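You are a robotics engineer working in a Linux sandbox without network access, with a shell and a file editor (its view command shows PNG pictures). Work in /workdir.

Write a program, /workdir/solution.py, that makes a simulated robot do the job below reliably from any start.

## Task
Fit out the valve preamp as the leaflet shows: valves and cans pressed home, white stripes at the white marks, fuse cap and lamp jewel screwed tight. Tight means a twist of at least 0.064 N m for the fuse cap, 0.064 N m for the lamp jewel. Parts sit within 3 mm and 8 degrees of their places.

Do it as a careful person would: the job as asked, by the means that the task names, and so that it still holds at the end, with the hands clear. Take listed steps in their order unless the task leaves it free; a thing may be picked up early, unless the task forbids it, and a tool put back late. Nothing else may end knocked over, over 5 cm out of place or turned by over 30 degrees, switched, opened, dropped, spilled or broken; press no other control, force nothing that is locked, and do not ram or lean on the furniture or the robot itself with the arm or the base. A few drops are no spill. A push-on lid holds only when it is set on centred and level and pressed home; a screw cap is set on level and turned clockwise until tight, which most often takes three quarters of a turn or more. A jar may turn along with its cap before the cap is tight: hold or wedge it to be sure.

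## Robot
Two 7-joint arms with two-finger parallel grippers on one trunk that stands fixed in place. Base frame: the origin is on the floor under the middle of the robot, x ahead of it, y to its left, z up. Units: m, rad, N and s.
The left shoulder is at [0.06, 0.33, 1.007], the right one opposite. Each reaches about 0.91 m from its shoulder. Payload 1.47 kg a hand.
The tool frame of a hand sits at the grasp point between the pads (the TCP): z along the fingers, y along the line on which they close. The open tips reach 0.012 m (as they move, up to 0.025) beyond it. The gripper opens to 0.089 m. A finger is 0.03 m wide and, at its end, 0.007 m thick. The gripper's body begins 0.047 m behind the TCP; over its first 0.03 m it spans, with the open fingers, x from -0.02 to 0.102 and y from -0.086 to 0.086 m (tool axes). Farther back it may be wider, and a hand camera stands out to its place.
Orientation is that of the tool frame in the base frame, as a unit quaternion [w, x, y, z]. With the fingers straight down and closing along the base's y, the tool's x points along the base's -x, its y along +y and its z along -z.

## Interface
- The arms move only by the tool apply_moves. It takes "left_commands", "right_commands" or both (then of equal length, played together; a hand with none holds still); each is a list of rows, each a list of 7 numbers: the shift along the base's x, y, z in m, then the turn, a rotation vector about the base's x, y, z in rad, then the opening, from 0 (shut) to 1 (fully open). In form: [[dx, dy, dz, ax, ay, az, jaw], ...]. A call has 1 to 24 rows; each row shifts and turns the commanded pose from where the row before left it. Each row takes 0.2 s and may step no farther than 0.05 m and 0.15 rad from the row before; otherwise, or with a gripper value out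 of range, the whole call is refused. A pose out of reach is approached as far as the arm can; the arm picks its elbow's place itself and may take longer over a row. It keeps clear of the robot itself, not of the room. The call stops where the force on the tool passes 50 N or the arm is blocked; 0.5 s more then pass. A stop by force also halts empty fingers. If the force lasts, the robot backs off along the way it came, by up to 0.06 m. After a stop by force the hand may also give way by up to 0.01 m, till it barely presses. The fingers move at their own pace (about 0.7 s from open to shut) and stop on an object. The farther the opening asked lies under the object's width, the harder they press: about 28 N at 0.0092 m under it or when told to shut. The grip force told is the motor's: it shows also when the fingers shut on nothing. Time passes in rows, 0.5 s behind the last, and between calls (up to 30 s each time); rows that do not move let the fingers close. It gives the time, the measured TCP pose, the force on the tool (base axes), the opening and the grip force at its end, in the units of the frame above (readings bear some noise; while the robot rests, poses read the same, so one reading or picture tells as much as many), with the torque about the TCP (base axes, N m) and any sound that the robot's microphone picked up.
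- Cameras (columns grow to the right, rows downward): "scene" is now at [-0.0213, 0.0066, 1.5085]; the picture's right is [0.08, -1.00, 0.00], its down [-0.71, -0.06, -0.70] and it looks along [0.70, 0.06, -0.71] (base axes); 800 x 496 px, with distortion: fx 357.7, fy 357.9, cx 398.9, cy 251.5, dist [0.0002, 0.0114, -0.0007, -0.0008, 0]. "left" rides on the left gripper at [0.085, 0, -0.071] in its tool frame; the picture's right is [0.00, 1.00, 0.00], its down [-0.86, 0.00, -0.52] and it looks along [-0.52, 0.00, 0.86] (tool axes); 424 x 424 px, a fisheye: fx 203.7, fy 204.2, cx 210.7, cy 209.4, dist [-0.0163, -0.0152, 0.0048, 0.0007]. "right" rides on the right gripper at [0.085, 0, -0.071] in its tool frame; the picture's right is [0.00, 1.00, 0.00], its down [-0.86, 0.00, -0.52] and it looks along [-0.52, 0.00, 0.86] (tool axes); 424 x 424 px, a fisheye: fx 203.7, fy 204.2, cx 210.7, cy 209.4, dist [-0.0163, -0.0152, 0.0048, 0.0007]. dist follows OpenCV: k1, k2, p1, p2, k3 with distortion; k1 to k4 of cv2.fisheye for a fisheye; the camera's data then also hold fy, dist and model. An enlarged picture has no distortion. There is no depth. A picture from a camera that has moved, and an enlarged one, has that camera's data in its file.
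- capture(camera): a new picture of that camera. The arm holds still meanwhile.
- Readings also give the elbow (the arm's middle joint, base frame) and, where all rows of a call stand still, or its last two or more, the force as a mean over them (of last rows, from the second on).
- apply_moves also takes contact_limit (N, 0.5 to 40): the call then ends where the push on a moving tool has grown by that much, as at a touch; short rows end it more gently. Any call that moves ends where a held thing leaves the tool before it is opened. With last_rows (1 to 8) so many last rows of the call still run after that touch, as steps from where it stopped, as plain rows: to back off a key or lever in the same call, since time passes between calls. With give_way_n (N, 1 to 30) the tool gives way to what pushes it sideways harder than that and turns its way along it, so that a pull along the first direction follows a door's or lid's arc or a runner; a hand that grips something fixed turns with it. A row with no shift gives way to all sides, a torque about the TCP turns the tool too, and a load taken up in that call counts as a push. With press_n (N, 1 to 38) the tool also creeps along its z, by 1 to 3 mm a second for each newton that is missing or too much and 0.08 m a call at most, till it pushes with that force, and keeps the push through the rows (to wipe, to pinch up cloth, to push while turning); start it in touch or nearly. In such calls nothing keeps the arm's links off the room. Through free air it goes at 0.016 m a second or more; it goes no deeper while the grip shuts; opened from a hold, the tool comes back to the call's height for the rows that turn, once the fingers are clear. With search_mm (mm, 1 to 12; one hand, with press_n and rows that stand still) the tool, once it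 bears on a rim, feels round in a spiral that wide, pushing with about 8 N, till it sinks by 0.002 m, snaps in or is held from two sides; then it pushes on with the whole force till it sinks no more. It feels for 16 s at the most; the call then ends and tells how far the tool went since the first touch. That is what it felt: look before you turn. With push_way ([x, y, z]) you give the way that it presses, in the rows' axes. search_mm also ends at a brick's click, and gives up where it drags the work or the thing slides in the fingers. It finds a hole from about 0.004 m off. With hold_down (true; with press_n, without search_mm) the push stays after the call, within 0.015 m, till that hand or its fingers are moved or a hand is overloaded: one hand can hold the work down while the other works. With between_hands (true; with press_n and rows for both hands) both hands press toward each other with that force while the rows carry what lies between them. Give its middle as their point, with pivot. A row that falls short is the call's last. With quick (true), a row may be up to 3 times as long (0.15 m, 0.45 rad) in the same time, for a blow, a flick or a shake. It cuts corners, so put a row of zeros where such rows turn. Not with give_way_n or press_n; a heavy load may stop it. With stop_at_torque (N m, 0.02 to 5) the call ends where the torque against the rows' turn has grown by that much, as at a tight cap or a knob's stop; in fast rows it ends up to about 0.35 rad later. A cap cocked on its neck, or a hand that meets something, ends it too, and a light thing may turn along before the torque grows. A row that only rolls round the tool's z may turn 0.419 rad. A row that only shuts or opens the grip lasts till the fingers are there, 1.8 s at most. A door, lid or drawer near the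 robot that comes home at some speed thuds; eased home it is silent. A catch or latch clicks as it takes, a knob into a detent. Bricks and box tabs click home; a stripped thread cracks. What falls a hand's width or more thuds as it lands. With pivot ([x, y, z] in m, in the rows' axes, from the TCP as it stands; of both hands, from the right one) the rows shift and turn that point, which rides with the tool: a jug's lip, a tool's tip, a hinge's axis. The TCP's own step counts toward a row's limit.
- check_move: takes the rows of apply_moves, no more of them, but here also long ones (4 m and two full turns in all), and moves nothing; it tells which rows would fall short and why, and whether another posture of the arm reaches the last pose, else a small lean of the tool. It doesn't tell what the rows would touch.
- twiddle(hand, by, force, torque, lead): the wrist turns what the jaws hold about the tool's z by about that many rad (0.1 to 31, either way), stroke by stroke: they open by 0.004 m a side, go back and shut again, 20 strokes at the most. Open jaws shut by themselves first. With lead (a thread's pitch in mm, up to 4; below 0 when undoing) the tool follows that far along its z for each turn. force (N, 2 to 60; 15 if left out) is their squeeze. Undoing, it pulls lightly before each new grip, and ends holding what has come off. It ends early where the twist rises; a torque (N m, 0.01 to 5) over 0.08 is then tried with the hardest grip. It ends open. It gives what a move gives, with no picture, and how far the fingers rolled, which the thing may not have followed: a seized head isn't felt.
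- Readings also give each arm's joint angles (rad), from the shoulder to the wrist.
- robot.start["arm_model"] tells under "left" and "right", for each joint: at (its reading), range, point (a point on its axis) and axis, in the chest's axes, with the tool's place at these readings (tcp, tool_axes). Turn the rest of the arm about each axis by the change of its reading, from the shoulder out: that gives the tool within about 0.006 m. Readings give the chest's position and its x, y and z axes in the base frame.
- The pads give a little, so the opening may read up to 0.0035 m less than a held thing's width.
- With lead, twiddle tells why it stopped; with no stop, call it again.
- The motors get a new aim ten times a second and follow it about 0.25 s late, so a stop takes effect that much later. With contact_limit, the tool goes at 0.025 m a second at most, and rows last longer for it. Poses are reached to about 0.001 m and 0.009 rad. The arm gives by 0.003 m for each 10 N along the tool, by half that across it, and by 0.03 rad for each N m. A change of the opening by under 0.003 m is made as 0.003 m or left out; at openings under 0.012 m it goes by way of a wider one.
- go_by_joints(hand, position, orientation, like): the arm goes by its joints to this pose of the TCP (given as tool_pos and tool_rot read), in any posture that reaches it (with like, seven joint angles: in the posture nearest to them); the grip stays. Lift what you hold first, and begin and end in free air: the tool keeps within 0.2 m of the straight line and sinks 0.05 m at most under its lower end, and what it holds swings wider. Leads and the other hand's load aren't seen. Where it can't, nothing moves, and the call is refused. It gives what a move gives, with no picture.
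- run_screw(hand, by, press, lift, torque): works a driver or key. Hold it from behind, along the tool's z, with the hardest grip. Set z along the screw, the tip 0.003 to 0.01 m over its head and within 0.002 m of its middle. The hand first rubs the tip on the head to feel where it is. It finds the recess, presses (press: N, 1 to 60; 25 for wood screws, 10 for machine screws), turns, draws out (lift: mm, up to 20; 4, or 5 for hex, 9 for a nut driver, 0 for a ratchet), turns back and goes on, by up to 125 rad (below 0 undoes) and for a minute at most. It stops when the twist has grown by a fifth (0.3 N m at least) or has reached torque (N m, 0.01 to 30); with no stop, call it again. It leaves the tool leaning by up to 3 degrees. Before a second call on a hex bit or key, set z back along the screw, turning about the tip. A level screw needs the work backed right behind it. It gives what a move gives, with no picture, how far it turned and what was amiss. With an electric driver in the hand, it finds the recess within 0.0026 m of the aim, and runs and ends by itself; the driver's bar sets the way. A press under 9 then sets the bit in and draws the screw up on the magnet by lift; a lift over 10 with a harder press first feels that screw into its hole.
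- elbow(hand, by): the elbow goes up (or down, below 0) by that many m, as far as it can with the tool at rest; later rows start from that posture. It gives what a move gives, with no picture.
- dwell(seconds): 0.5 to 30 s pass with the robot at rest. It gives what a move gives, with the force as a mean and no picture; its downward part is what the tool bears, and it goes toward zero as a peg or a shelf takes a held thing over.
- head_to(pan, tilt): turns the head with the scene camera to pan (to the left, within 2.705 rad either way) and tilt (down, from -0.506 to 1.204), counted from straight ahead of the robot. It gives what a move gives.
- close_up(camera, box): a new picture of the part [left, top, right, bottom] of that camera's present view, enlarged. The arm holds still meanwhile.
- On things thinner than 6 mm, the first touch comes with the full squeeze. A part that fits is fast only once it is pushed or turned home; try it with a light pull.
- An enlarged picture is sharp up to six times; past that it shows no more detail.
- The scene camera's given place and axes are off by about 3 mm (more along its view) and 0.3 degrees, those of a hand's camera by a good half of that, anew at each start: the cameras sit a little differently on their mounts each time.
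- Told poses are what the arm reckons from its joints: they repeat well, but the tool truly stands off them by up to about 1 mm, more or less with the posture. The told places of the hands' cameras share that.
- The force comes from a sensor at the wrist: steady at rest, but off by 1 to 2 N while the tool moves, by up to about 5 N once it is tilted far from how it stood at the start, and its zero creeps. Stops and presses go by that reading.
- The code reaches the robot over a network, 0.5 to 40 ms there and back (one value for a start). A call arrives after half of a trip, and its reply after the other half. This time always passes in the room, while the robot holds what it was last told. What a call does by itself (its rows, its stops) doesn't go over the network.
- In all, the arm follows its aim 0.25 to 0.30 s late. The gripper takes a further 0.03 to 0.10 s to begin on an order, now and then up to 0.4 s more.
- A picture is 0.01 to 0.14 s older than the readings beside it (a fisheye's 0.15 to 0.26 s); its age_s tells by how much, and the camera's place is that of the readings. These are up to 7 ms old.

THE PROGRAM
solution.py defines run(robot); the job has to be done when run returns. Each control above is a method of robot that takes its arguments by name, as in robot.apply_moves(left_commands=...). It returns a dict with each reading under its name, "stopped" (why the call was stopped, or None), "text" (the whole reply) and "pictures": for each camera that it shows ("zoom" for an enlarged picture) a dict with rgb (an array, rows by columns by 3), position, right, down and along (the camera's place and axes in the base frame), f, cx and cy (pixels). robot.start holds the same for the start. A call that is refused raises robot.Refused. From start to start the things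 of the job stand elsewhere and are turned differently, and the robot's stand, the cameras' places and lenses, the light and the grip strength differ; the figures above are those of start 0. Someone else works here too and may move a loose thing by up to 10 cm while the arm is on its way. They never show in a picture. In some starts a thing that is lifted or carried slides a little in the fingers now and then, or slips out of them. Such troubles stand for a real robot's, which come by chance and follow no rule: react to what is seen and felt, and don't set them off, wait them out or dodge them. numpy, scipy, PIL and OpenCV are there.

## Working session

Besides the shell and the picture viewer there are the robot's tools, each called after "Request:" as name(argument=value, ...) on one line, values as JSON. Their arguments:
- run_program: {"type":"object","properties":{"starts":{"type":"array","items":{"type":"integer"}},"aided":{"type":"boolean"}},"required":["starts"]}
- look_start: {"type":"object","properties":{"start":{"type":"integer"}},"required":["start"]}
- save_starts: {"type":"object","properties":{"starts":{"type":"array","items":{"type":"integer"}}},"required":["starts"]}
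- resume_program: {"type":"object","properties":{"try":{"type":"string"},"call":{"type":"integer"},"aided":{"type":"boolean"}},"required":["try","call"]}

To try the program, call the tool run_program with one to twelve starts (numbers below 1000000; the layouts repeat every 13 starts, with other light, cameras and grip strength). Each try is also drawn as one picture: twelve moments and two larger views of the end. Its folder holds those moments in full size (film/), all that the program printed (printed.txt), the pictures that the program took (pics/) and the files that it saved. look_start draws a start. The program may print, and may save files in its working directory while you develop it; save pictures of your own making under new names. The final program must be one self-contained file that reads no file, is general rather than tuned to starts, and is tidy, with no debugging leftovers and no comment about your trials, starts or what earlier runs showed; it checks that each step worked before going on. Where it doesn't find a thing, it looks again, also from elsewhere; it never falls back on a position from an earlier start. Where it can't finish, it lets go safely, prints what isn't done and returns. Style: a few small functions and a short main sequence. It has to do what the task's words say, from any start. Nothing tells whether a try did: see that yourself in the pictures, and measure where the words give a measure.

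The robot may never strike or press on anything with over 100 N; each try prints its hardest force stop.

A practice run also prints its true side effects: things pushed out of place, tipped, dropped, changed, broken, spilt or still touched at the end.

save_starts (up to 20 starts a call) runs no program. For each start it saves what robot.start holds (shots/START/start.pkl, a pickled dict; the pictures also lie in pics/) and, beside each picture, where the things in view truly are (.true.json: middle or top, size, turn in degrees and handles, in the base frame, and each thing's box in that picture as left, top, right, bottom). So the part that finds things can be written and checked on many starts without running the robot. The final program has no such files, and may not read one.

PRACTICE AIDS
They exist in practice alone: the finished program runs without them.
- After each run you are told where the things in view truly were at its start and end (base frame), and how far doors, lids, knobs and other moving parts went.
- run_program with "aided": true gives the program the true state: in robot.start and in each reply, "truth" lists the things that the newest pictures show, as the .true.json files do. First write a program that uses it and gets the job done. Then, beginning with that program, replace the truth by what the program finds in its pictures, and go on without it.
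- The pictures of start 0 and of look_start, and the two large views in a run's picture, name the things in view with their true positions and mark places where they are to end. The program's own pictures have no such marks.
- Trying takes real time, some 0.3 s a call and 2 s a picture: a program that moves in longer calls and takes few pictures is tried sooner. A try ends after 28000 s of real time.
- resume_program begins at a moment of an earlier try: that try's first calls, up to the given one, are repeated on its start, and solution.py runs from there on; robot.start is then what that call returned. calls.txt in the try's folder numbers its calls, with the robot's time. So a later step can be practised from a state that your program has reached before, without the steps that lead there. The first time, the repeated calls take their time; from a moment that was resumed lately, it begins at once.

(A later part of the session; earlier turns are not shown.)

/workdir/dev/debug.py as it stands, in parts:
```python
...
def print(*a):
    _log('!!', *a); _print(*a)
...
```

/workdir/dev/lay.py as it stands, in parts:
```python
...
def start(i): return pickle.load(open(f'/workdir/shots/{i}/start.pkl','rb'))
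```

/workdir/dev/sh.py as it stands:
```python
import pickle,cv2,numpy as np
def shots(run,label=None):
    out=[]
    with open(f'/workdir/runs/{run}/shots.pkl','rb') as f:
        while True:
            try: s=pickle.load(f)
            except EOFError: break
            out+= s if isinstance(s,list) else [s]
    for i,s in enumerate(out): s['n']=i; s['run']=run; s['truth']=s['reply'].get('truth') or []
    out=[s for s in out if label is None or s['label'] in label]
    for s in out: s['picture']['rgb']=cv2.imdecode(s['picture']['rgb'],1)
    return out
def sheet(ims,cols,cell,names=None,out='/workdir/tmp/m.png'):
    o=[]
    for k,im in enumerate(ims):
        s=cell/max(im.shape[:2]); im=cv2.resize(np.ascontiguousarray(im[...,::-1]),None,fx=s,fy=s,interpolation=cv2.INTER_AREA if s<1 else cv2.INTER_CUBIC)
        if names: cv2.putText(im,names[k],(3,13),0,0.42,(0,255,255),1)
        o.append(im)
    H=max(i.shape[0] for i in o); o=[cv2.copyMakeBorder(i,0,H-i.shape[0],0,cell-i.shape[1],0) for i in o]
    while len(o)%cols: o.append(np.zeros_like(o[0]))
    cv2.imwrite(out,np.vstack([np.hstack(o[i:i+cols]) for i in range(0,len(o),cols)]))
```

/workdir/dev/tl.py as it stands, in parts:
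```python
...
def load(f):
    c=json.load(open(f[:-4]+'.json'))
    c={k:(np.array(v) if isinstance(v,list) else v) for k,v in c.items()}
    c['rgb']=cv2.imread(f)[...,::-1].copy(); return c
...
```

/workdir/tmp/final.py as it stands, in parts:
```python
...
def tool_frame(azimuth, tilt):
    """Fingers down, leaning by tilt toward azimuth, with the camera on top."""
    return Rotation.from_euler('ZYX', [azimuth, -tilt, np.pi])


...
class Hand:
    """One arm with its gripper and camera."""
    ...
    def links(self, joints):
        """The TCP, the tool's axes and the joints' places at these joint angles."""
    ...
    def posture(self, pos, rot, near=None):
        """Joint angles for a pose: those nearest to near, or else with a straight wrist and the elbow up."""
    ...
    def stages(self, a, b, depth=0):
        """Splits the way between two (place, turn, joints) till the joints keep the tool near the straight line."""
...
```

Request:
run_program(starts=[57,59,60,62,63,64], aided=true)

```text
start 57: the program ran to its end; ended at 1074 s after 708 calls; force stops 0; side effects: none; picture: runs/034_start57/film.png
truly, at the start (base frame, m): valve preamp middle [0.78, -0.035, 0.797], turned -90.0 degrees; output valve middle [0.674, 0.341, 0.799], turned -14.0 degrees; rectifier valve middle [0.699, 0.274, 0.789], turned -119.0 degrees; small valve middle [0.638, 0.251, 0.782], turned -69.0 degrees; small valve middle [0.612, 0.318, 0.782], turned -69.0 degrees; small valve middle [0.556, 0.296, 0.782], turned -69.0 degrees; shield can middle [0.613, -0.169, 0.772], turned -98.0 degrees; shield can middle [0.649, -0.225, 0.772], turned -105.0 degrees; shield can middle [0.583, -0.045, 0.772], turned -125.0 degrees; fuse cap middle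 [0.542, -0.146, 0.753], turned -112.0 degrees; lamp jewel middle [0.599, -0.234, 0.752], turned -121.0 degrees; door lever middle [0.339, 0.522, 1.021], turned to -0.0 degrees (shut 0.0, open 40.0); tall block middle [0.57, -0.282, 0.78], turned -94.0 degrees; valve holder middle [0.629, 0.286, 0.75], turned -69.0 degrees; tall block middle [0.643, -0.282, 0.78], turned -87.0 degrees; short block middle [0.563, -0.356, 0.755], turned -86.0 degrees
truly, at the end (base frame, m): valve preamp middle [0.779, -0.035, 0.797], turned -90.0 degrees; output valve middle [0.819, 0.066, 0.851], turned -95.0 degrees; rectifier valve middle [0.82, -0.012, 0.84], turned -90.0 degrees; small valve middle [0.745, -0.029, 0.827], turned -76.0 degrees; small valve middle [0.745, 0.085, 0.827], turned -88.0 degrees; small valve middle [0.745, 0.028, 0.827], turned -84.0 degrees; shield can middle [0.745, 0.085, 0.828], turned -63.0 degrees; shield can middle [0.745, 0.028, 0.828], turned -8.0 degrees; shield can middle [0.745, -0.029, 0.828], turned -140.0 degrees; fuse cap middle [0.745, -0.15, 0.82], turned -129.0 degrees; lamp jewel middle [0.745, -0.09, 0.812], turned -71.0 degrees; door lever middle [0.339, 0.522, 1.021], turned to -0.0 degrees (shut 0.0, open 40.0); door middle [0.05, 0.522, 0.999], turned to 0.0 degrees (shut 0.0, open 100.0); tall block middle [0.57, -0.282, 0.78], turned -94.0 degrees; short block middle [0.563, -0.356, 0.755], turned -86.0 degrees; short block middle [0.563, -0.428, 0.755], turned -91.0 degrees
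truly, parts that move: door lever turns from 0 (shut) to 40 (open) degrees: -0 at the start, -0 to -0 on the way, -0 at the end; door turns from 0 (shut) to 100 (open) degrees: 0 at the start, 0 to 0 on the way, 0 at the end
Done.

start 59: the program ran to its end; ended at 1127 s after 751 calls; force stops 0; side effects: none; picture: runs/034_start59/film.png
truly, at the start (base frame, m): valve preamp middle [0.779, 0.023, 0.797], turned -88.0 degrees; output valve middle [0.708, 0.346, 0.799], turned -28.0 degrees; rectifier valve middle [0.717, 0.275, 0.789], turned -133.0 degrees; small valve middle [0.652, 0.266, 0.782], turned -83.0 degrees; small valve middle [0.642, 0.337, 0.782], turned -83.0 degrees; small valve middle [0.583, 0.329, 0.782], turned -83.0 degrees; shield can middle [0.561, -0.065, 0.772], turned -111.0 degrees; shield can middle [0.527, -0.15, 0.772], turned -90.0 degrees; shield can middle [0.588, -0.007, 0.772], turned -51.0 degrees; fuse cap middle [0.711, -0.172, 0.753], turned -58.0 degrees; lamp jewel middle [0.578, -0.202, 0.752], turned -100.0 degrees; door lever middle [0.339, 0.522, 1.021], turned to -0.0 degrees (shut 0.0, open 40.0); tall block middle [0.57, -0.282, 0.78], turned -94.0 degrees; tall block middle [0.643, -0.282, 0.78], turned -87.0 degrees; extra tall block middle [0.727, -0.278, 0.792], turned -94.0 degrees; short block middle [0.563, -0.356, 0.755], turned -86.0 degrees
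truly, at the end (base frame, m): valve preamp middle [0.779, 0.023, 0.797], turned -89.0 degrees; output valve middle [0.817, 0.125, 0.851], turned -94.0 degrees; rectifier valve middle [0.819, 0.046, 0.84], turned -88.0 degrees; small valve middle [0.745, 0.028, 0.827], turned -102.0 degrees; small valve middle [0.742, 0.142, 0.827], turned -103.0 degrees; small valve middle [0.743, 0.085, 0.827], turned -102.0 degrees; shield can middle [0.742, 0.142, 0.828], turned -95.0 degrees; shield can middle [0.743, 0.085, 0.828], turned -45.0 degrees; shield can middle [0.745, 0.028, 0.828], turned -63.0 degrees; fuse cap middle [0.748, -0.093, 0.82], turned -56.0 degrees; lamp jewel middle [0.746, -0.033, 0.812], turned -124.0 degrees; door lever middle [0.339, 0.522, 1.021], turned to -0.0 degrees (shut 0.0, open 40.0); door middle [0.05, 0.522, 0.999], turned to 0.0 degrees (shut 0.0, open 100.0); tall block middle [0.57, -0.282, 0.78], turned -94.0 degrees; short block middle [0.563, -0.356, 0.755], turned -86.0 degrees; short block middle [0.563, -0.428, 0.755], turned -91.0 degrees
truly, parts that move: door lever turns from 0 (shut) to 40 (open) degrees: -0 at the start, -0 to -0 on the way, -0 at the end; door turns from 0 (shut) to 100 (open) degrees: 0 at the start, 0 to 0 on the way, 0 at the end
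lamp jewel: it is not where it should be
Done.

start 60: the program ran to its end; ended at 1207 s after 840 calls; force stops 0; side effects: none; picture: runs/034_start60/film.png
truly, at the start (base frame, m): valve preamp middle [0.798, -0.028, 0.797], turned -92.0 degrees; output valve middle [0.663, 0.352, 0.799], turned -3.0 degrees; rectifier valve middle [0.702, 0.291, 0.789], turned -108.0 degrees; small valve middle [0.646, 0.256, 0.782], turned -58.0 degrees; small valve middle [0.608, 0.317, 0.782], turned -58.0 degrees; small valve middle [0.557, 0.284, 0.782], turned -58.0 degrees; shield can middle [0.627, -0.139, 0.772], turned -84.0 degrees; shield can middle [0.641, -0.225, 0.772], turned -107.0 degrees; shield can middle [0.673, -0.041, 0.772], turned -96.0 degrees; fuse cap middle [0.565, -0.172, 0.753], turned -90.0 degrees; lamp jewel middle [0.553, -0.073, 0.752], turned -123.0 degrees; door lever middle [0.339, 0.522, 1.021], turned to -0.0 degrees (shut 0.0, open 40.0); tall block middle [0.57, -0.282, 0.78], turned -93.0 degrees; tall block middle [0.643, -0.282, 0.78], turned -87.0 degrees; valve holder middle [0.63, 0.288, 0.75], turned -58.0 degrees; short block middle [0.563, -0.356, 0.755], turned -86.0 degrees
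truly, at the end (base frame, m): valve preamp middle [0.798, -0.028, 0.797], turned -92.0 degrees; output valve middle [0.842, 0.071, 0.85], turned -94.0 degrees; rectifier valve middle [0.84, -0.007, 0.84], turned -93.0 degrees; small valve middle [0.765, -0.02, 0.827], turned -69.0 degrees; small valve middle [0.768, 0.094, 0.827], turned -79.0 degrees; small valve middle [0.767, 0.037, 0.827], turned -79.0 degrees; shield can middle [0.768, 0.094, 0.828], turned -47.0 degrees; shield can middle [0.766, 0.037, 0.828], turned 14.0 degrees; shield can middle [0.764, -0.02, 0.828], turned -117.0 degrees; fuse cap middle [0.76, -0.141, 0.82], turned -100.0 degrees; lamp jewel middle [0.762, -0.081, 0.812], turned -140.0 degrees; door lever middle [0.339, 0.522, 1.021], turned to -0.0 degrees (shut 0.0, open 40.0); door middle [0.05, 0.522, 0.999], turned to 0.0 degrees (shut 0.0, open 100.0); tall block middle [0.57, -0.282, 0.78], turned -93.0 degrees; short block middle [0.563, -0.356, 0.755], turned -86.0 degrees; short block middle [0.563, -0.428, 0.755], turned -91.0 degrees
truly, parts that move: door lever turns from 0 (shut) to 40 (open) degrees: -0 at the start, -0 to -0 on the way, -0 at the end; door turns from 0 (shut) to 100 (open) degrees: 0 at the start, 0 to 0 on the way, 0 at the end
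fuse: it does not go into its holder
lamp jewel: it has slid in the fingers
lamp jewel: it has been put back
fuse cap: it does not go onto its thread
fuse cap: it has been put back
Done.

start 62: the program ran to its end; ended at 1069 s after 722 calls; force stops 0; side effects: none; picture: runs/034_start62/film.png
truly, at the start (base frame, m): valve preamp middle [0.841, -0.034, 0.797], turned -82.0 degrees; output valve middle [0.714, 0.335, 0.799], turned -38.0 degrees; rectifier valve middle [0.711, 0.263, 0.789], turned -143.0 degrees; small valve middle [0.645, 0.267, 0.782], turned -93.0 degrees; small valve middle [0.648, 0.339, 0.782], turned -93.0 degrees; small valve middle [0.588, 0.341, 0.782], turned -93.0 degrees; shield can middle [0.558, -0.041, 0.772], turned -113.0 degrees; shield can middle [0.644, -0.211, 0.772], turned -82.0 degrees; shield can middle [0.631, 0.019, 0.772], turned -99.0 degrees; fuse cap middle [0.706, 0.024, 0.753], turned -114.0 degrees; lamp jewel middle [0.579, -0.156, 0.752], turned -93.0 degrees; door lever middle [0.339, 0.522, 1.021], turned to -0.0 degrees (shut 0.0, open 40.0); valve holder middle [0.651, 0.302, 0.75], turned -93.0 degrees; tall block middle [0.57, -0.282, 0.78], turned -94.0 degrees; tall block middle [0.643, -0.282, 0.78], turned -87.0 degrees
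truly, at the end (base frame, m): valve preamp middle [0.841, -0.034, 0.797], turned -83.0 degrees; output valve middle [0.868, 0.071, 0.85], turned -83.0 degrees; rectifier valve middle [0.879, -0.007, 0.84], turned -82.0 degrees; small valve middle [0.807, -0.032, 0.827], turned -121.0 degrees; small valve middle [0.791, 0.081, 0.827], turned -114.0 degrees; small valve middle [0.799, 0.024, 0.827], turned -112.0 degrees; shield can middle [0.792, 0.081, 0.828], turned -139.0 degrees; shield can middle [0.799, 0.024, 0.828], turned -38.0 degrees; shield can middle [0.806, -0.032, 0.828], turned -111.0 degrees; fuse cap middle [0.822, -0.152, 0.82], turned -135.0 degrees; lamp jewel middle [0.814, -0.093, 0.812], turned -95.0 degrees; door lever middle [0.339, 0.522, 1.021], turned to -0.0 degrees (shut 0.0, open 40.0); door middle [0.05, 0.522, 0.999], turned to 0.0 degrees (shut 0.0, open 100.0); tall block middle [0.567, -0.28, 0.78], turned -93.0 degrees; short block middle [0.563, -0.356, 0.755], turned -86.0 degrees; short block middle [0.563, -0.428, 0.755], turned -91.0 degrees
truly, parts that move: door lever turns from 0 (shut) to 40 (open) degrees: -0 at the start, -0 to -0 on the way, -0 at the end; door turns from 0 (shut) to 100 (open) degrees: 0 at the start, 0 to 0 on the way, 0 at the end
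lamp jewel: it has slid in the fingers
lamp jewel: it has been put back
Done.

start 63: the program ran to its end; ended at 1012 s after 682 calls; force stops 0; side effects: none; picture: runs/034_start63/film.png
truly, at the start (base frame, m): valve preamp middle [0.816, -0.01, 0.797], turned -106.0 degrees; output valve middle [0.721, 0.342, 0.799], turned -40.0 degrees; rectifier valve middle [0.716, 0.27, 0.789], turned -145.0 degrees; small valve middle [0.65, 0.275, 0.782], turned -95.0 degrees; small valve middle [0.655, 0.347, 0.782], turned -95.0 degrees; small valve middle [0.596, 0.352, 0.782], turned -95.0 degrees; shield can middle [0.539, -0.059, 0.772], turned -89.0 degrees; shield can middle [0.711, -0.218, 0.772], turned -92.0 degrees; shield can middle [0.646, -0.046, 0.772], turned -77.0 degrees; fuse cap middle [0.661, -0.14, 0.753], turned -106.0 degrees; lamp jewel middle [0.565, -0.192, 0.752], turned -92.0 degrees; door lever middle [0.339, 0.522, 1.021], turned to -0.0 degrees (shut 0.0, open 40.0); tall block middle [0.57, -0.282, 0.78], turned -94.0 degrees; valve holder middle [0.657, 0.311, 0.75], turned -95.0 degrees; tall block middle [0.643, -0.282, 0.78], turned -87.0 degrees; extra tall block middle [0.727, -0.278, 0.792], turned -94.0 degrees
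truly, at the end (base frame, m): valve preamp middle [0.816, -0.01, 0.797], turned -106.0 degrees; output valve middle [0.882, 0.075, 0.85], turned -106.0 degrees; rectifier valve middle [0.861, 0.0, 0.84], turned -104.0 degrees; small valve middle [0.785, 0.005, 0.827], turned -114.0 degrees; small valve middle [0.816, 0.115, 0.827], turned -129.0 degrees; small valve middle [0.8, 0.06, 0.827], turned -134.0 degrees; shield can middle [0.816, 0.115, 0.828], turned -75.0 degrees; shield can middle [0.8, 0.06, 0.828], turned -3.0 degrees; shield can middle [0.785, 0.005, 0.828], turned -49.0 degrees; fuse cap middle [0.751, -0.111, 0.82], turned -126.0 degrees; lamp jewel middle [0.768, -0.053, 0.812], turned -96.0 degrees; door lever middle [0.339, 0.522, 1.021], turned to -0.0 degrees (shut 0.0, open 40.0); door middle [0.05, 0.522, 0.999], turned to 0.0 degrees (shut 0.0, open 100.0); tall block middle [0.57, -0.282, 0.78], turned -94.0 degrees; short block middle [0.563, -0.356, 0.755], turned -86.0 degrees; short block middle [0.563, -0.428, 0.755], turned -91.0 degrees
truly, parts that move: door lever turns from 0 (shut) to 40 (open) degrees: -0 at the start, -0 to -0 on the way, -0 at the end; door turns from 0 (shut) to 100 (open) degrees: 0 at the start, 0 to 0 on the way, 0 at the end
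Done.

start 64: the program ran to its end; ended at 1132 s after 790 calls; force stops 0; side effects: none; picture: runs/034_start64/film.png
truly, at the start (base frame, m): valve preamp middle [0.817, -0.034, 0.797], turned -91.0 degrees; output valve middle [0.735, 0.286, 0.799], turned -40.0 degrees; rectifier valve middle [0.73, 0.215, 0.789], turned -145.0 degrees; small valve middle [0.664, 0.22, 0.782], turned -95.0 degrees; small valve middle [0.67, 0.292, 0.782], turned -95.0 degrees; small valve middle [0.61, 0.296, 0.782], turned -95.0 degrees; shield can middle [0.653, -0.134, 0.772], turned -94.0 degrees; shield can middle [0.612, -0.215, 0.772], turned -77.0 degrees; shield can middle [0.649, -0.035, 0.772], turned -103.0 degrees; fuse cap middle [0.551, -0.111, 0.753], turned -115.0 degrees; lamp jewel middle [0.698, -0.158, 0.752], turned -78.0 degrees; door lever middle [0.339, 0.522, 1.021], turned to -0.0 degrees (shut 0.0, open 40.0); tall block middle [0.57, -0.282, 0.78], turned -94.0 degrees; tall block middle [0.643, -0.282, 0.78], turned -87.0 degrees; short block middle [0.563, -0.356, 0.755], turned -86.0 degrees; medium block middle [0.646, -0.356, 0.767], turned -94.0 degrees
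truly, at the end (base frame, m): valve preamp middle [0.817, -0.034, 0.797], turned -91.0 degrees; output valve middle [0.86, 0.065, 0.85], turned -91.0 degrees; rectifier valve middle [0.858, -0.013, 0.84], turned -86.0 degrees; small valve middle [0.783, -0.028, 0.827], turned -115.0 degrees; small valve middle [0.786, 0.086, 0.827], turned -114.0 degrees; small valve middle [0.785, 0.029, 0.827], turned -113.0 degrees; shield can middle [0.786, 0.086, 0.828], turned -73.0 degrees; shield can middle [0.784, 0.029, 0.828], turned 20.0 degrees; shield can middle [0.783, -0.028, 0.828], turned -112.0 degrees; fuse cap middle [0.78, -0.149, 0.82], turned -164.0 degrees; lamp jewel middle [0.782, -0.089, 0.812], turned -78.0 degrees; door lever middle [0.339, 0.522, 1.021], turned to -0.0 degrees (shut 0.0, open 40.0); door middle [0.05, 0.522, 0.999], turned to 0.0 degrees (shut 0.0, open 100.0); tall block middle [0.57, -0.282, 0.78], turned -94.0 degrees; short block middle [0.563, -0.356, 0.755], turned -86.0 degrees; short block middle [0.563, -0.428, 0.755], turned -91.0 degrees
truly, parts that move: door lever turns from 0 (shut) to 40 (open) degrees: -0 at the start, -0 to -0 on the way, -0 at the end; door turns from 0 (shut) to 100 (open) degrees: 0 at the start, 0 to 0 on the way, 0 at the end
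lamp jewel: it has slid in the fingers
lamp jewel: it has been put back
fuse cap: it is not where it should be
Done.
```

```bash
cd /workdir; for s in 57 59 60 62 63 64; do echo "## $s"; grep -E "==|INJECT|held|!!|STOP|ELBOW" runs/034_start$s/log.txt | grep -v TORQUE | grep -v "torque grew" | grep -v "force on the tool changed" | awk '/==/{p=$3" "$4;next} /INJECT/{i=1;printf "%s | %s ", p, substr($0,18,40);next} /held/{if(i)print substr($0,10,150);i=0;next} /slid$/{next} /ELBOW/{next} {print $0}' | sed "s/  */ /g; s/array//; s/'//g; s/score/s/" | cut -c1-170; done
```

```text
## 57
output valve | [-4.2 -1.3] lean -5.8 held [-3.7 -0.9 -4.8 0.4] s 0.57 w 0.0431 (TRUE, ([-5.3, 0.3, -1.2]), tilt, 5, yaw-amp, -4)
valve V3 | [-1.1 -2.4] lean 3.2 held [-0.2 -1.7 2.8 -0. ] s 0.47 w 0.0209 (TRUE, ([-0.3, 0.1, -2.7]), tilt, 3, yaw-amp, 14)
valve V2 | [-1.7 -1.6] lean 4.4 held [-0.7 -0.4 4.2 -0. ] s 0.54 w 0.0209 (TRUE, ([ 0.6, 0. , -1.7]), tilt, 4, yaw-amp, 6)
red can | [-5.5 -2.2] lean 2.0 held [-5.5 -3.4 2.4 -0. ] s 0.68 w 0.0299 (TRUE, ([-5.4, 0.6, -3.1]), tilt, 2, yaw-amp, 27)
fuse call | [ 0.6 -1.5] lean 5.3 held [-1.1 0. -0. -0. ] s 0.65 w 0.0059 (TRUE, ([ 0.1, 0.4, -2.2]), tilt, 6, yaw-amp, -15)
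lamp jewel | [-1.1 -1.9] lean -3.3 held [ 0.5 0. -0. -0. ] s 0.63 w 0.0209 (TRUE, ([ 0.3, 0.5, -1.7]), tilt, 4, yaw-amp, 19)
1073.9 !! Done.
## 59
rectifier call | [-0.2 -5.7] lean 5.2 held [-1. -6.6 4.3 -0. ] s 0.58 w 0.0288 (TRUE, ([ 1.5, -0.6, -5.6]), tilt, 5, yaw-amp, 0)
output valve | [-4.6 -1.7] lean 0.2 held [-5.6 -2.7 -0.3 -0.2] s 0.56 w 0.0431 (TRUE, ([-3.9, -0.5, -2. ]), tilt, 0, yaw-amp, -2)
valve V3 | [ 2.7 -4. ] lean 3.8 held [ 2.6 -5.2 4.1 -0. ] s 0.47 w 0.0205 (TRUE, ([ 4.4, -0.3, -4.3]), tilt, 4, yaw-amp, -13)
valve V2 | [-0.5 -3. ] lean -1.6 held [-0. -3. -1.6 -0. ] s 0.59 w 0.0208 (TRUE, ([-0.1, 0.3, -3.4]), tilt, 2, yaw-amp, -13)
red can | [ 1.8 -1.5] lean 2.8 held [ 1.4 -1. 2.2 -0. ] s 0.79 w 0.0301 (TRUE, ([ 2.2, -0.2, -1. ]), tilt, 3, yaw-amp, -7)
blue can | [-2.8 -1. ] lean -6.8 held [-2.6 -0.4 -3. -0. ] s 0.79 w 0.0295 (TRUE, ([-5.5, -0.2, -1.3]), tilt, 7, yaw-amp, 26)
fuse call | [ 1. -1.9] lean -3.5 held [ 2.6 0. -0. -0. ] s 0.89 w 0.0059 (TRUE, ([ 0.9, 0.1, -2.2]), tilt, 3, yaw-amp, -39)
 560.0 !! lamp jewel: it is not where it should be
lamp jewel | [ 0.2 -1.9] lean 5.2 held [-0.8 0. -0. -0. ] s 0.63 w 0.0208 (TRUE, ([-0.3, 0.1, -1.5]), tilt, 5, yaw-amp, -24)
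1127.1 !! Done.
## 60
rectifier call | [-4.6 0.5] lean 2.9 held [-4.2 -0.9 2.8 -0. ] s 0.56 w 0.0288 (TRUE, ([-4. , -0.3, -1. ]), tilt, 3, yaw-amp, 0)
output valve | [ 2.7 -0.8] lean -4.1 held [ 3.5 -1.2 -3.3 -0.3] s 0.60 w 0.0432 (TRUE, ([ 1.6, -0. , -2.2]), tilt, 5, yaw-amp, -1)
valve V3 | [2.7 0. ] lean -5.8 held [ 2.6 -0.9 -8. -0. ] s 0.54 w 0.0208 (TRUE, ([ 1.9, -0.2, -0. ]), tilt, 7, yaw-amp, 23)
valve V2 | [-4.5 -4. ] lean 2.8 held [-4. -3.7 2.6 -0. ] s 0.51 w 0.0205 (TRUE, ([-3.5, 0.5, -4.8]), tilt, 3, yaw-amp, 14)
valve V1 | [-2.2 -3. ] lean 3.7 held [-1.2 -1.7 4. -0. ] s 0.43 w 0.0208 (TRUE, ([-1.5, 0.4, -3.3]), tilt, 4, yaw-amp, 13)
yellow can | [ 2.1 -5.3] lean -0.3 held [ 3. -4.9 -0.3 -0. ] s 0.78 w 0.0295 (TRUE, ([ 2.6, 0.1, -4.5]), tilt, 0, yaw-amp, 107)
blue can | [ 4. -0.8] lean -2.6 held [ 3.5 -0.6 -2.3 -0. ] s 0.76 w 0.0293 (TRUE, ([ 2.1, -0.7, -0.6]), tilt, 3, yaw-amp, -25)
fuse call | [-2.3 -2.1] lean -3.3 held [-0.7 0. -0. -0. ] s 0.90 w 0.006 (TRUE, ([-1.9, -0.6, -0.9]), tilt, 3, yaw-amp, -4)
 649.8 !! fuse: it does not go into its holder
lamp jewel | [ 1.6 -1.5] lean 5.2 held [ 1.8 0. -0. -0. ] s 0.57 w 0.02 (TRUE, ([ 1.4, 0.2, -1.8]), tilt, 5, yaw-amp, -50)
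 694.0 !! lamp jewel: it has slid in the fingers
 706.6 !! lamp jewel: it has been put back
fuse cap | [-0.8 -3.5] lean -0.7 held [-1.1 0. -0. -0. ] s 0.48 w 0.0215 (TRUE, ([-1.2, 0. , -3.6]), tilt, 1, yaw-amp, -10)
 980.5 !! fuse cap: it does not go onto its thread
 993.6 !! fuse cap: it has been put back
1206.5 !! Done.
## 62
rectifier call | [-2.7 -3.4] lean -0.1 held [-2. -4.2 -0.2 -0. ] s 0.61 w 0.0284 (TRUE, ([-2.5, -0.3, -3.6]), tilt, 1, yaw-amp, 0)
valve V1 | [-1.7 -5.3] lean -2.9 held [-1.6 -5.9 -3. -0. ] s 0.55 w 0.0209 (TRUE, ([-2. , -0.5, -5.5]), tilt, 3, yaw-amp, -31)
blue can | [ 1.8 -5.3] lean -3.8 held [ 0.9 -5.3 -2. -0. ] s 0.74 w 0.0295 (TRUE, ([-0.9, -0. , -6.1]), tilt, 4, yaw-amp, -27)
fuse call | [-1.4 -0.6] lean -0.3 held [-1.2 0. -0. -0. ] s 0.91 w 0.006 (TRUE, ([-1.4, -0. , 0.4]), tilt, 0, yaw-amp, -43)
lamp jewel | [ 1.1 -2.8] lean -4.2 held [ 2.1 0. -0. -0. ] s 0.57 w 0.0204 (TRUE, ([ 1.8, 0.7, -3.2]), tilt, 4, yaw-amp, -15)
 579.9 !! lamp jewel: it has slid in the fingers
 591.5 !! lamp jewel: it has been put back
1069.1 !! Done.
## 63
rectifier call | [ 0.6 -3.7] lean -5.8 held [ 0.2 -3.6 -5.3 -0. ] s 0.59 w 0.0284 (TRUE, ([-1.3, -1.1, -3.3]), tilt, 6, yaw-amp, 1)
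output valve | [ 1.5 -3. ] lean -1.6 held [ 1.1 -3.4 -1.3 -0.7] s 0.56 w 0.0432 (TRUE, ([ 1.4, -1.2, -3.8]), tilt, 2, yaw-amp, 0)
valve V3 | [ 3.9 -2. ] lean 6.6 held [ 3.4 -0.1 5.9 -0. ] s 0.46 w 0.0208 (TRUE, ([ 4.8, -0.9, -2.1]), tilt, 7, yaw-amp, -8)
valve V2 | [ 1.1 -5. ] lean 0.7 held [ 1.7 -2.6 0.3 -0. ] s 0.62 w 0.0208 (TRUE, ([ 1.8, -1.2, -5. ]), tilt, 1, yaw-amp, -27)
valve V1 | [ 4.3 -0.9] lean 0.6 held [ 5.1 0.8 0.2 -0. ] s 0.51 w 0.0208 (TRUE, ([ 5.6, -1.7, -1. ]), tilt, 1, yaw-amp, -23)
yellow can | [-3.5 -1.4] lean -3.6 held [-3.6 -1.6 -1.9 -0. ] s 0.76 w 0.0297 (TRUE, ([-5.1, -0.5, -2.6]), tilt, 4, yaw-amp, 103)
blue can | [-3. -1.2] lean 0.6 held [-2.9 -0.5 0.8 -0. ] s 0.75 w 0.029 (TRUE, ([-3.1, 0.4, -1.2]), tilt, 1, yaw-amp, 57)
fuse cap | [ 0.8 -1. ] lean -3.6 held [ 1.2 0. -0. -0. ] s 0.67 w 0.0221 (TRUE, ([ 0.9, 0.3, -0.8]), tilt, 4, yaw-amp, -21)
1012.0 !! Done.
## 64
output valve | [-0.9 -5.6] lean 6.0 held [-0.5 -5.4 6.3 -0.1] s 0.56 w 0.0437 (TRUE, ([ 1.2, -0.2, -5.8]), tilt, 6, yaw-amp, 0)
valve V3 | [-1.8 -3.2] lean 0.3 held [-1.9 -1.3 -0.1 -0. ] s 0.57 w 0.0207 (TRUE, ([-1.9, -0.2, -2.9]), tilt, 0, yaw-amp, -24)
valve V2 | [-2. -0.2] lean -1.2 held [-2.1 -0.2 -0.8 -0. ] s 0.45 w 0.0207 (TRUE, ([-1.5, -0.2, 0.2]), tilt, 1, yaw-amp, -21)
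yellow can | [ 4.1 -2. ] lean 5.3 held [ 3.2 -1.8 3. -0. ] s 0.77 w 0.03 (TRUE, ([ 5.3, 0.3, -1.9]), tilt, 5, yaw-amp, 113)
fuse call | [-2.4 -0.2] lean -2.5 held [-2.7 0. -0. -0. ] s 0.90 w 0.0059 (TRUE, ([-3.8, 0.3, -0.1]), tilt, 2, yaw-amp, -42)
lamp jewel | [-1.6 -3. ] lean 5.5 held [-2.2 0. -0. -0. ] s 0.50 w 0.0207 (TRUE, ([-1.7, 1.2, -2.9]), tilt, 5, yaw-amp, 13)
 619.9 !! lamp jewel: it has slid in the fingers
 630.4 !! lamp jewel: it has been put back
 908.9 !! fuse cap: it is not where it should be
fuse cap | [ 3.1 -0.3] lean 6.9 held [ 1.1 0. -0. -0. ] s 0.75 w 0.0215 (TRUE, ([ 2.3, 0.7, -0.6]), tilt, 7, yaw-amp, -47)
1132.2 !! Done.
```

```bash
cd /workdir; python3 - <<'E'
import sys,pickle,glob,numpy as np
for run in sorted(glob.glob('runs/03[2-4]*')+glob.glob('runs/027*')):
    last={}
    with open(run+'/shots.pkl','rb') as f:
        while True:
            try: s=pickle.load(f)
            except EOFError: break
            for t in s['reply'].get('truth') or []:
                if 'block' in t['name'] or 'leaflet' in t['name']:
                    c=np.array(t['centre']); k=next((k for k in last if k[0]==t['name'] and np.linalg.norm(last[k][0]-c)<.02),(t['name'],len(last)))
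                    if k in last and np.linalg.norm(last[k][0]-c)>.0012: print(run,k,last[k],'->',c,s['clock'],s['label'],s['part'])
                    last[k]=(c,s['clock'])
E
grep -E "==|grip|survey" runs/034_start62/log.txt | grep -v regrip | sed -n '16,24p' | cut -c1-200
```

```text
runs/027_start44 ('tall block', 0) (array([ 0.57 , -0.282,  0.78 ]), 602.2) -> [ 0.586 -0.283  0.78 ] 615.3 take/spot lamp jewel
runs/034_start62 ('tall block', 0) (array([ 0.57 , -0.282,  0.78 ]), 410.1) -> [ 0.567 -0.28   0.78 ] 423.1 take/spot yellow can
 314.5   grip left [ 30.   1. -19.] 
 357.7 == red can call 312
 361.9   survey amp [ 0.8427 -0.0329 -1.4428] holder [ 0.6509  0.3008 -1.6228] [('red', [558.0, -42.0]), ('yellow', [645.0, -211.0]), ('blue', [631.0, 18.0]), ('lamp', [580.0, -156.0]), ('fuse', [707.
 361.9   grip right [50. 30.  4.] 
 404.4 == yellow can call 351
 410.1   survey amp [ 0.8425 -0.0329 -1.4423] holder [ 0.6508  0.3009 -1.6231] [('yellow', [645.0, -211.0]), ('blue', [631.0, 18.0]), ('lamp', [580.0, -156.0]), ('fuse', [707.0, 24.0])]
 410.1   grip right [ 60. -34.  11.] 
 454.8 == blue can call 392
 460.6   survey amp [ 0.8418 -0.0338 -1.4401] holder [ 0.6509  0.3009 -1.6227] [('blue', [631.0, 18.0]), ('lamp', [580.0, -156.0]), ('fuse', [707.0, 24.0])]
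```

```bash
cd /workdir; cat > tmp/blk.py <<'E'
import sys; sys.path[:0]=['/workdir/dev','/workdir/tmp']
from sh import *
import final as F
from scipy.spatial.transform import Rotation as R
np.set_printoptions(precision=4,suppress=True)
ims=[]
for run,t0,t1 in (('027_start44',600,622),('034_start62',405,426)):
    for s in shots(run):
        if t0<=s['clock']<=t1:
            r=s['reply']; b=[t for t in s['truth'] if t['name']=='tall block' and abs(t['centre'][0]-.575)<.03]
            print(run,s['clock'],s['label'],r.get('side'),r.get('pos'),None if 'rot' not in r else np.degrees(R.from_quat(r['rot']).as_euler('ZYX')).round(),r.get('width'),b and {k:b[0][k] for k in b[0] if k in('centre','size','yaw','tilt')})
            ims.append(s['picture']['rgb'])
sheet(ims,5,320)
E
python3 tmp/blk.py; grep -E "^ *(60[0-9]|61[0-9])\." runs/027_start44/log.txt | cut -c1-160;  grep -E "^ *(41[0-9]|42[0-5])\." runs/034_start62/log.txt | cut -c1-160
```

```text
027_start44 602.2 fit/survey None None None None {'centre': [0.57, -0.282, 0.78], 'size': [0.034, 0.034, 0.08], 'yaw': -94.0, 'tilt': 0}
027_start44 615.3 take/spot right [ 0.5907 -0.2251  0.8281] [-35. -55. 180.] 0.0328 {'centre': [0.586, -0.283, 0.78], 'size': [0.034, 0.034, 0.08], 'yaw': -93.0, 'tilt': 0}
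027_start44 620.0 take/spot right [ 0.5883 -0.2259  0.7703] [-35. -55. 180.] 0.0328 {'centre': [0.586, -0.283, 0.78], 'size': [0.034, 0.034, 0.08], 'yaw': -93.0, 'tilt': 0}
034_start62 410.1 fit/survey None None None None {'centre': [0.57, -0.282, 0.78], 'size': [0.034, 0.034, 0.08], 'yaw': -94.0, 'tilt': 0}
034_start62 423.1 take/spot right [ 0.6425 -0.2105  0.8463] [-33. -60. 180.] 0.0416 {'centre': [0.567, -0.28, 0.78], 'size': [0.034, 0.034, 0.08], 'yaw': -93.0, 'tilt': 0}
 602.2   survey amp [ 0.7787 -0.0326 -1.5718] holder [ 0.6304  0.2891 -1.2014] [('lamp', [600.0, -231.0]), ('fuse', [544.0, -144.0])]
 602.2   grip right [ 55. -35.  10.] 
 609.9    UNLIKE [ 1.39  0.02 -1.03  2.36 -1.32  0.65  1.95] [1.122, 0.01, -0.764, 2.361, -1.33, 0.648, 1.948]
 615.3    take fit score 0.79 [-2.3 -1.2] TRUE-is [ 1.1 -1.5  0. ] tilt 0 yaw -121.0
 410.1   survey amp [ 0.8425 -0.0329 -1.4423] holder [ 0.6508  0.3009 -1.6231] [('yellow', [645.0, -211.0]), ('blue', [631.0, 18.0]), ('lamp', [580.0, -156.0]),
 410.1   grip right [ 60. -34.  11.] 
 423.1    take fit score 0.82 [-0.8 -0.3] TRUE-is [-0.2  0.6  0. ] tilt 0 yaw -82.0
```

View /workdir/tmp/m.png

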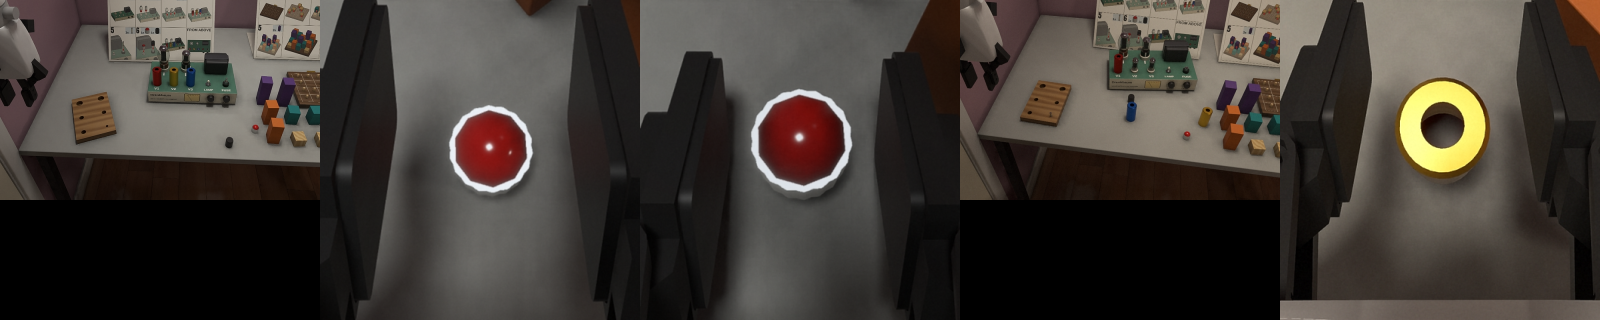

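```bash
cd /workdir; ls runs/034_start62; grep -n -E " (41[0-9]|42[0-3])(\.[0-9])? s" runs/034_start62/calls.txt | cut -c1-330; grep -n -E " (60[2-9]|61[0-5])(\.[0-9])? s" runs/027_start44/calls.txt | cut -c1-330; sed -n 352,353p runs/034_start62/calls.txt | cut -c1-200; cat runs/03[234]*/log.txt | grep -c UNLIKE
```

```text
calls.txt
film
film.png
log.txt
pics
printed.txt
shots.pkl
solution.py
354:354 410.1 s go_by_joints
355:355 410.1 s close_up
356:356 412.7 s apply_moves
357:357 414.7 s go_by_joints
358:358 416.2 s go_by_joints
359:359 417.1 s apply_moves
360:360 418.1 s apply_moves
361:361 421.1 s go_by_joints
362:362 422.1 s apply_moves
363:363 423.1 s dwell
364:364 423.1 s close_up
365:365 423.9 s apply_moves
512:512 602.2 s go_by_joints
513:513 602.2 s close_up
514:514 604.6 s apply_moves
515:515 606.4 s go_by_joints
516:516 608.0 s go_by_joints
517:517 608.9 s go_by_joints
518:518 609.9 s go_by_joints
519:519 610.7 s apply_moves
520:520 613.1 s go_by_joints
521:521 614.3 s apply_moves
522:522 615.3 s dwell
523:523 615.4 s close_up
352 406.5 s apply_moves
353 408.3 s go_by_joints
54
```

```bash
cd /workdir; cat > tmp/st.py <<'E'
import sys,pickle,types; sys.path[:0]=['/workdir/dev','/workdir/tmp']
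import numpy as np, final as F
np.set_printoptions(precision=2,suppress=True,linewidth=170)
r=types.SimpleNamespace(start=pickle.load(open('/workdir/shots/10/start.pkl','rb')))
h=F.Hand(r,'right'); print(h.model['range'].T)
p0,r0=np.array([0.36,-0.30,1.13]),F.tool_frame(0,0); j0=h.posture(p0,r0); print('park',j0)
for pos,az,t in (([.6425,-.2105,.90],-34,60),([.59,-.225,.88],-35,55)):
    pos=np.array(pos); rot=F.tool_frame(np.radians(az),np.radians(t)); j=h.posture(pos,rot)
    print('goal',j,'elbow',h.links(j)[2][3])
    for at,way,like in h.stages((p0,r0,j0),(pos,rot,j)): print(at,np.degrees(way.as_euler('ZYX')[:2]),like)
E
python3 tmp/st.py; grep -h -B1 UNLIKE runs/03[234]*/log.txt | grep -v '^--' | sed 's/  */ /g' | cut -c1-130 | head -50
```

```text
[[-3.05 -2.02 -3.05 -0.05 -3.05 -1.66 -3.05]
 [ 3.05  2.06  3.05  3.16  3.05  3.11  3.05]]
park [ 0.1  -0.57  0.    2.09  0.    1.62  0.1 ]
goal [ 1.6   1.04 -1.33  2.22  0.01  0.11  1.3 ] elbow [ 0.1  -0.07  1.15]
[ 0.5  -0.26  1.01] [-14.36 -29.89] [ 0.64 -0.39 -0.31  2.41 -0.67  0.81  1.  ]
[ 0.57 -0.23  0.96] [-22.38 -45.08] [ 1.08 -0.07 -0.74  2.32 -1.2   0.66  1.68]
[ 0.59 -0.23  0.94] [-24.77 -48.86] None
[ 0.61 -0.22  0.93] [-27.44 -52.61] None
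[ 0.64 -0.21  0.9 ] [-34. -60.] [ 1.6   1.04 -1.33  2.22  0.01  0.11  1.3 ]
goal [ 1.72  0.94 -1.36  2.39  0.01  0.1   1.29] elbow [ 0.07 -0.08  1.17]
[ 0.47 -0.26  1.  ] [-15.26 -27.42] [ 0.62 -0.46 -0.29  2.47 -0.64  0.85  0.99]
[ 0.53 -0.24  0.94] [-23.69 -41.35] [ 1.01 -0.19 -0.65  2.44 -1.18  0.7   1.67]
[ 0.55 -0.24  0.93] [-26.12 -44.81] [ 1.22 -0.09 -0.86  2.4  -1.29  0.68  1.84]
[ 0.56 -0.23  0.91] [-28.77 -48.24] [ 1.43  0.06 -1.08  2.36 -1.32  0.61  1.98]
[ 0.58 -0.23  0.9 ] [-31.7  -51.64] None
[ 0.59 -0.23  0.88] [-35. -55.] [ 1.72  0.94 -1.36  2.39  0.01  0.1   1.29]
 21.7 ELBOW face_mark/carry [-0.0109, 0.349, 1.295] [0.4656, 0.2624, 1.0077] [0.246, -0.426, -0.021, 2.428, -0.182, 0.871, 0.464]
 25.2 UNLIKE [ 1.3 0.01 -1.09 2.41 -0.88 0.33 1.26] [0.894, 0.007, -0.679, 2.403, -0.878, 0.335, 1.26]
 91.6 take fit score 0.59 [-0.1 0. ] TRUE-is [ 0.3 -0.1 0. ] tilt 0 yaw -75.0
 98.8 UNLIKE [ 0.54 0.67 -0.24 1.73 0.03 -0.19 0.15] [0.541, 0.668, -0.281, 1.728, -0.164, -0.194, 0.351]
 503.6 grip right [45. -0. -4.] 
 511.9 UNLIKE [-0.73 0.01 0.89 2.41 -1.63 0.12 1.75] [-0.496, 0.007, 0.658, 2.414, -1.618, 0.11, 1.738]
 766.5 take fit score 0.63 [-0. 0.4] TRUE-is [-0.1 -0.2 0. ] tilt 0 yaw -106.0
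 773.7 UNLIKE [ 0.89 0.57 -0.56 2.09 0.05 -0.18 0.38] [0.874, 0.567, -0.513, 2.086, 0.222, -0.187, 0.213]
 80.7 stripe -175.4 ('TRUE', -175)
 84.1 UNLIKE [-0. 0.02 0.14 2.43 -1.29 0.09 1.41] [-0.496, 0.024, 0.634, 2.426, -1.295, 0.093, 1.405]
 90.0 UNLIKE [ 1. 0.19 -0.64 2.45 0.62 -0.21 -0.29] [1.044, 0.183, -0.716, 2.478, 0.417, -0.209, -0.117]
 802.9 take fit score 0.68 [ 0.1 -0.5] TRUE-is [0.3 0.3 0. ] tilt 0 yaw -79.0
 808.6 UNLIKE [ 0.87 0.5 -0.49 2.22 0.06 -0.28 0.29] [0.819, 0.49, -0.408, 2.213, 0.213, -0.284, 0.126]
 809.7 UNLIKE [ 1.01 0.56 -0.68 2.16 0.04 -0.19 0.46] [0.984, 0.552, -0.592, 2.15, 0.346, -0.197, 0.164]
 23.4 ELBOW face_mark/carry [0.031, 0.348, 1.3032] [0.49, 0.2301, 1.0083] [0.422, -0.29, -0.096, 2.295, -0.302, 0.923, 0.761]
 24.6 UNLIKE [ 0.96 -0.01 -0.58 2.22 -0.57 0.7 1.19] [0.801, -0.009, -0.431, 2.217, -0.557, 0.705, 1.182]
 502.9 grip right [ 45. -12. 14.] 
 510.7 UNLIKE [ 1.35 -0.02 -1.12 2.43 -1.47 0.3 1.77] [1.014, -0.014, -0.789, 2.426, -1.459, 0.293, 1.768]
 819.7 take fit score 0.67 [-0.1 -0. ] TRUE-is [-0.5 -0.3 0. ] tilt 0 yaw -90.0
 824.5 UNLIKE [ 0.45 0.59 -0.21 1.93 0. -0.14 0.16] [0.466, 0.593, -0.199, 1.925, 0.152, -0.147, 0.028]
 22.8 ELBOW face_mark/carry [-0.011, 0.349, 1.2951] [0.4627, 0.2551, 1.0079] [0.258, -0.428, -0.01, 2.424, -0.19, 0.883, 0.506]
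 26.3 UNLIKE [ 1.36 0.01 -1.1 2.4 -0.89 0.38 1.35] [0.949, 0.003, -0.684, 2.395, -0.892, 0.391, 1.342]
 89.2 stripe -161.0 ('TRUE', -162)
 94.2 UNLIKE [ 0.1 0.4 0.01 2.13 -0. -0.17 -0.01] [0.115, 0.398, -0.037, 2.122, -0.164, -0.164, 0.154]
 351.2 take fit score 0.74 [-0.1 -0.1] TRUE-is [-0.6 -0.8 0. ] tilt 0 yaw -79.0
 356.4 UNLIKE [ 0.28 0.35 0.13 2.13 0.12 -0.11 -0.17] [0.253, 0.346, 0.133, 2.129, -0.037, -0.117, -0.033]
 853.1 take fit score 0.64 [-0. -0.4] TRUE-is [-0.6 -0.1 0. ] tilt 0 yaw -69.0
 859.0 UNLIKE [ 0.7 0.59 -0.42 1.97 0. -0.14 0.33] [0.714, 0.599, -0.407, 1.963, 0.18, -0.134, 0.168]
 18.8 ELBOW face_mark/carry [-0.0101, 0.349, 1.2961] [0.4639, 0.2475, 1.0085] [0.267, -0.422, -0.005, 2.421, -0.178, 0.873, 0.485]
 22.3 UNLIKE [ 1.38 0.02 -1.11 2.4 -0.86 0.34 1.29] [0.997, 0.012, -0.719, 2.395, -0.883, 0.351, 1.302]
 135.1 ELBOW face_mark/carry [-0.0131, 0.349, 1.295] [0.4714, 0.302, 1.008] [0.194, -0.433, -0.08, 2.433, -0.164, 0.855, 0.326]
 138.6 UNLIKE [ 1.02 -0. -1.01 2.45 -0.8 0.19 1. ] [0.646, -0.002, -0.634, 2.449, -0.792, 0.195, 0.993]
 776.6 take fit score 0.68 [-0.2 0.2] TRUE-is [-0.5 -0.2 0. ] tilt 0 yaw -80.0
 783.4 UNLIKE [ 0.86 0.61 -0.42 2.01 0.04 -0.18 0.31] [0.85, 0.604, -0.374, 2.0, 0.271, -0.178, 0.084]
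 126.9 ELBOW face_mark/carry [-0.0119, 0.3509, 1.295] [0.4686, 0.286, 1.0075] [0.232, -0.433, -0.068, 2.431, -0.187, 0.866, 0.41]
 130.3 UNLIKE [ 1.15 -0.02 -1.04 2.43 -0.89 0.28 1.18] [0.759, -0.01, -0.656, 2.433, -0.874, 0.276, 1.171]
 469.0 grip right [ 30. -59. 57.] 
 474.5 UNLIKE [ 0.95 0.08 -0.65 2.09 -0.43 0.88 1.33] [0.733, 0.073, -0.436, 2.087, -0.442, 0.894, 1.335]
 614.0 take fit score 0.75 [-0. -0.3] TRUE-is [ 0.8 -0.2 0. ] tilt 0 yaw -85.0
 619.5 UNLIKE [ 0.79 0.57 -0.45 2.07 0. -0.2 0.33] [0.77, 0.564, -0.391, 2.061, 0.234, -0.199, 0.112]
 849.5 take fit score 0.67 [-0.3 -0.2] TRUE-is [-0.2 0.4 0. ] tilt 0 yaw -56.0
 856.4 UNLIKE [ 0.53 0.46 -0.27 2.16 0. -0.24 0.17] [0.581, 0.473, -0.382, 2.15, -0.272, -0.244, 0.44]
 81.3 stripe -176.3 ('TRUE', -176)
 84.6 UNLIKE [ 0.02 0.02 0.11 2.43 -1.26 0.09 1.37] [-0.555, 0.019, 0.688, 2.429, -1.279, 0.094, 1.388]
 90.4 UNLIKE [ 1.03 0.19 -0.68 2.46 0.56 -0.2 -0.25] [1.162, 0.199, -0.899, 2.489, 0.133, -0.192, 0.138]
 164.2 stripe -169.5 ('TRUE', -169)
 168.3 UNLIKE [ 0.09 0.4 -0.01 2.14 0. -0.19 0. ] [0.086, 0.405, -0.037, 2.138, -0.154, -0.187, 0.145]
 22.4 ELBOW face_mark/carry [0.0062, 0.348, 1.2993] [0.4676, 0.2443, 1.0077] [0.318, -0.37, -0.012, 2.363, -0.269, 0.941, 0.74]
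 25.1 UNLIKE [ 1.32 0.03 -0.95 2.29 -0.72 0.63 1.46] [0.867, 0.023, -0.494, 2.288, -0.742, 0.641, 1.475]
 413.9 grip right [ 30. -40. 58.] 
```

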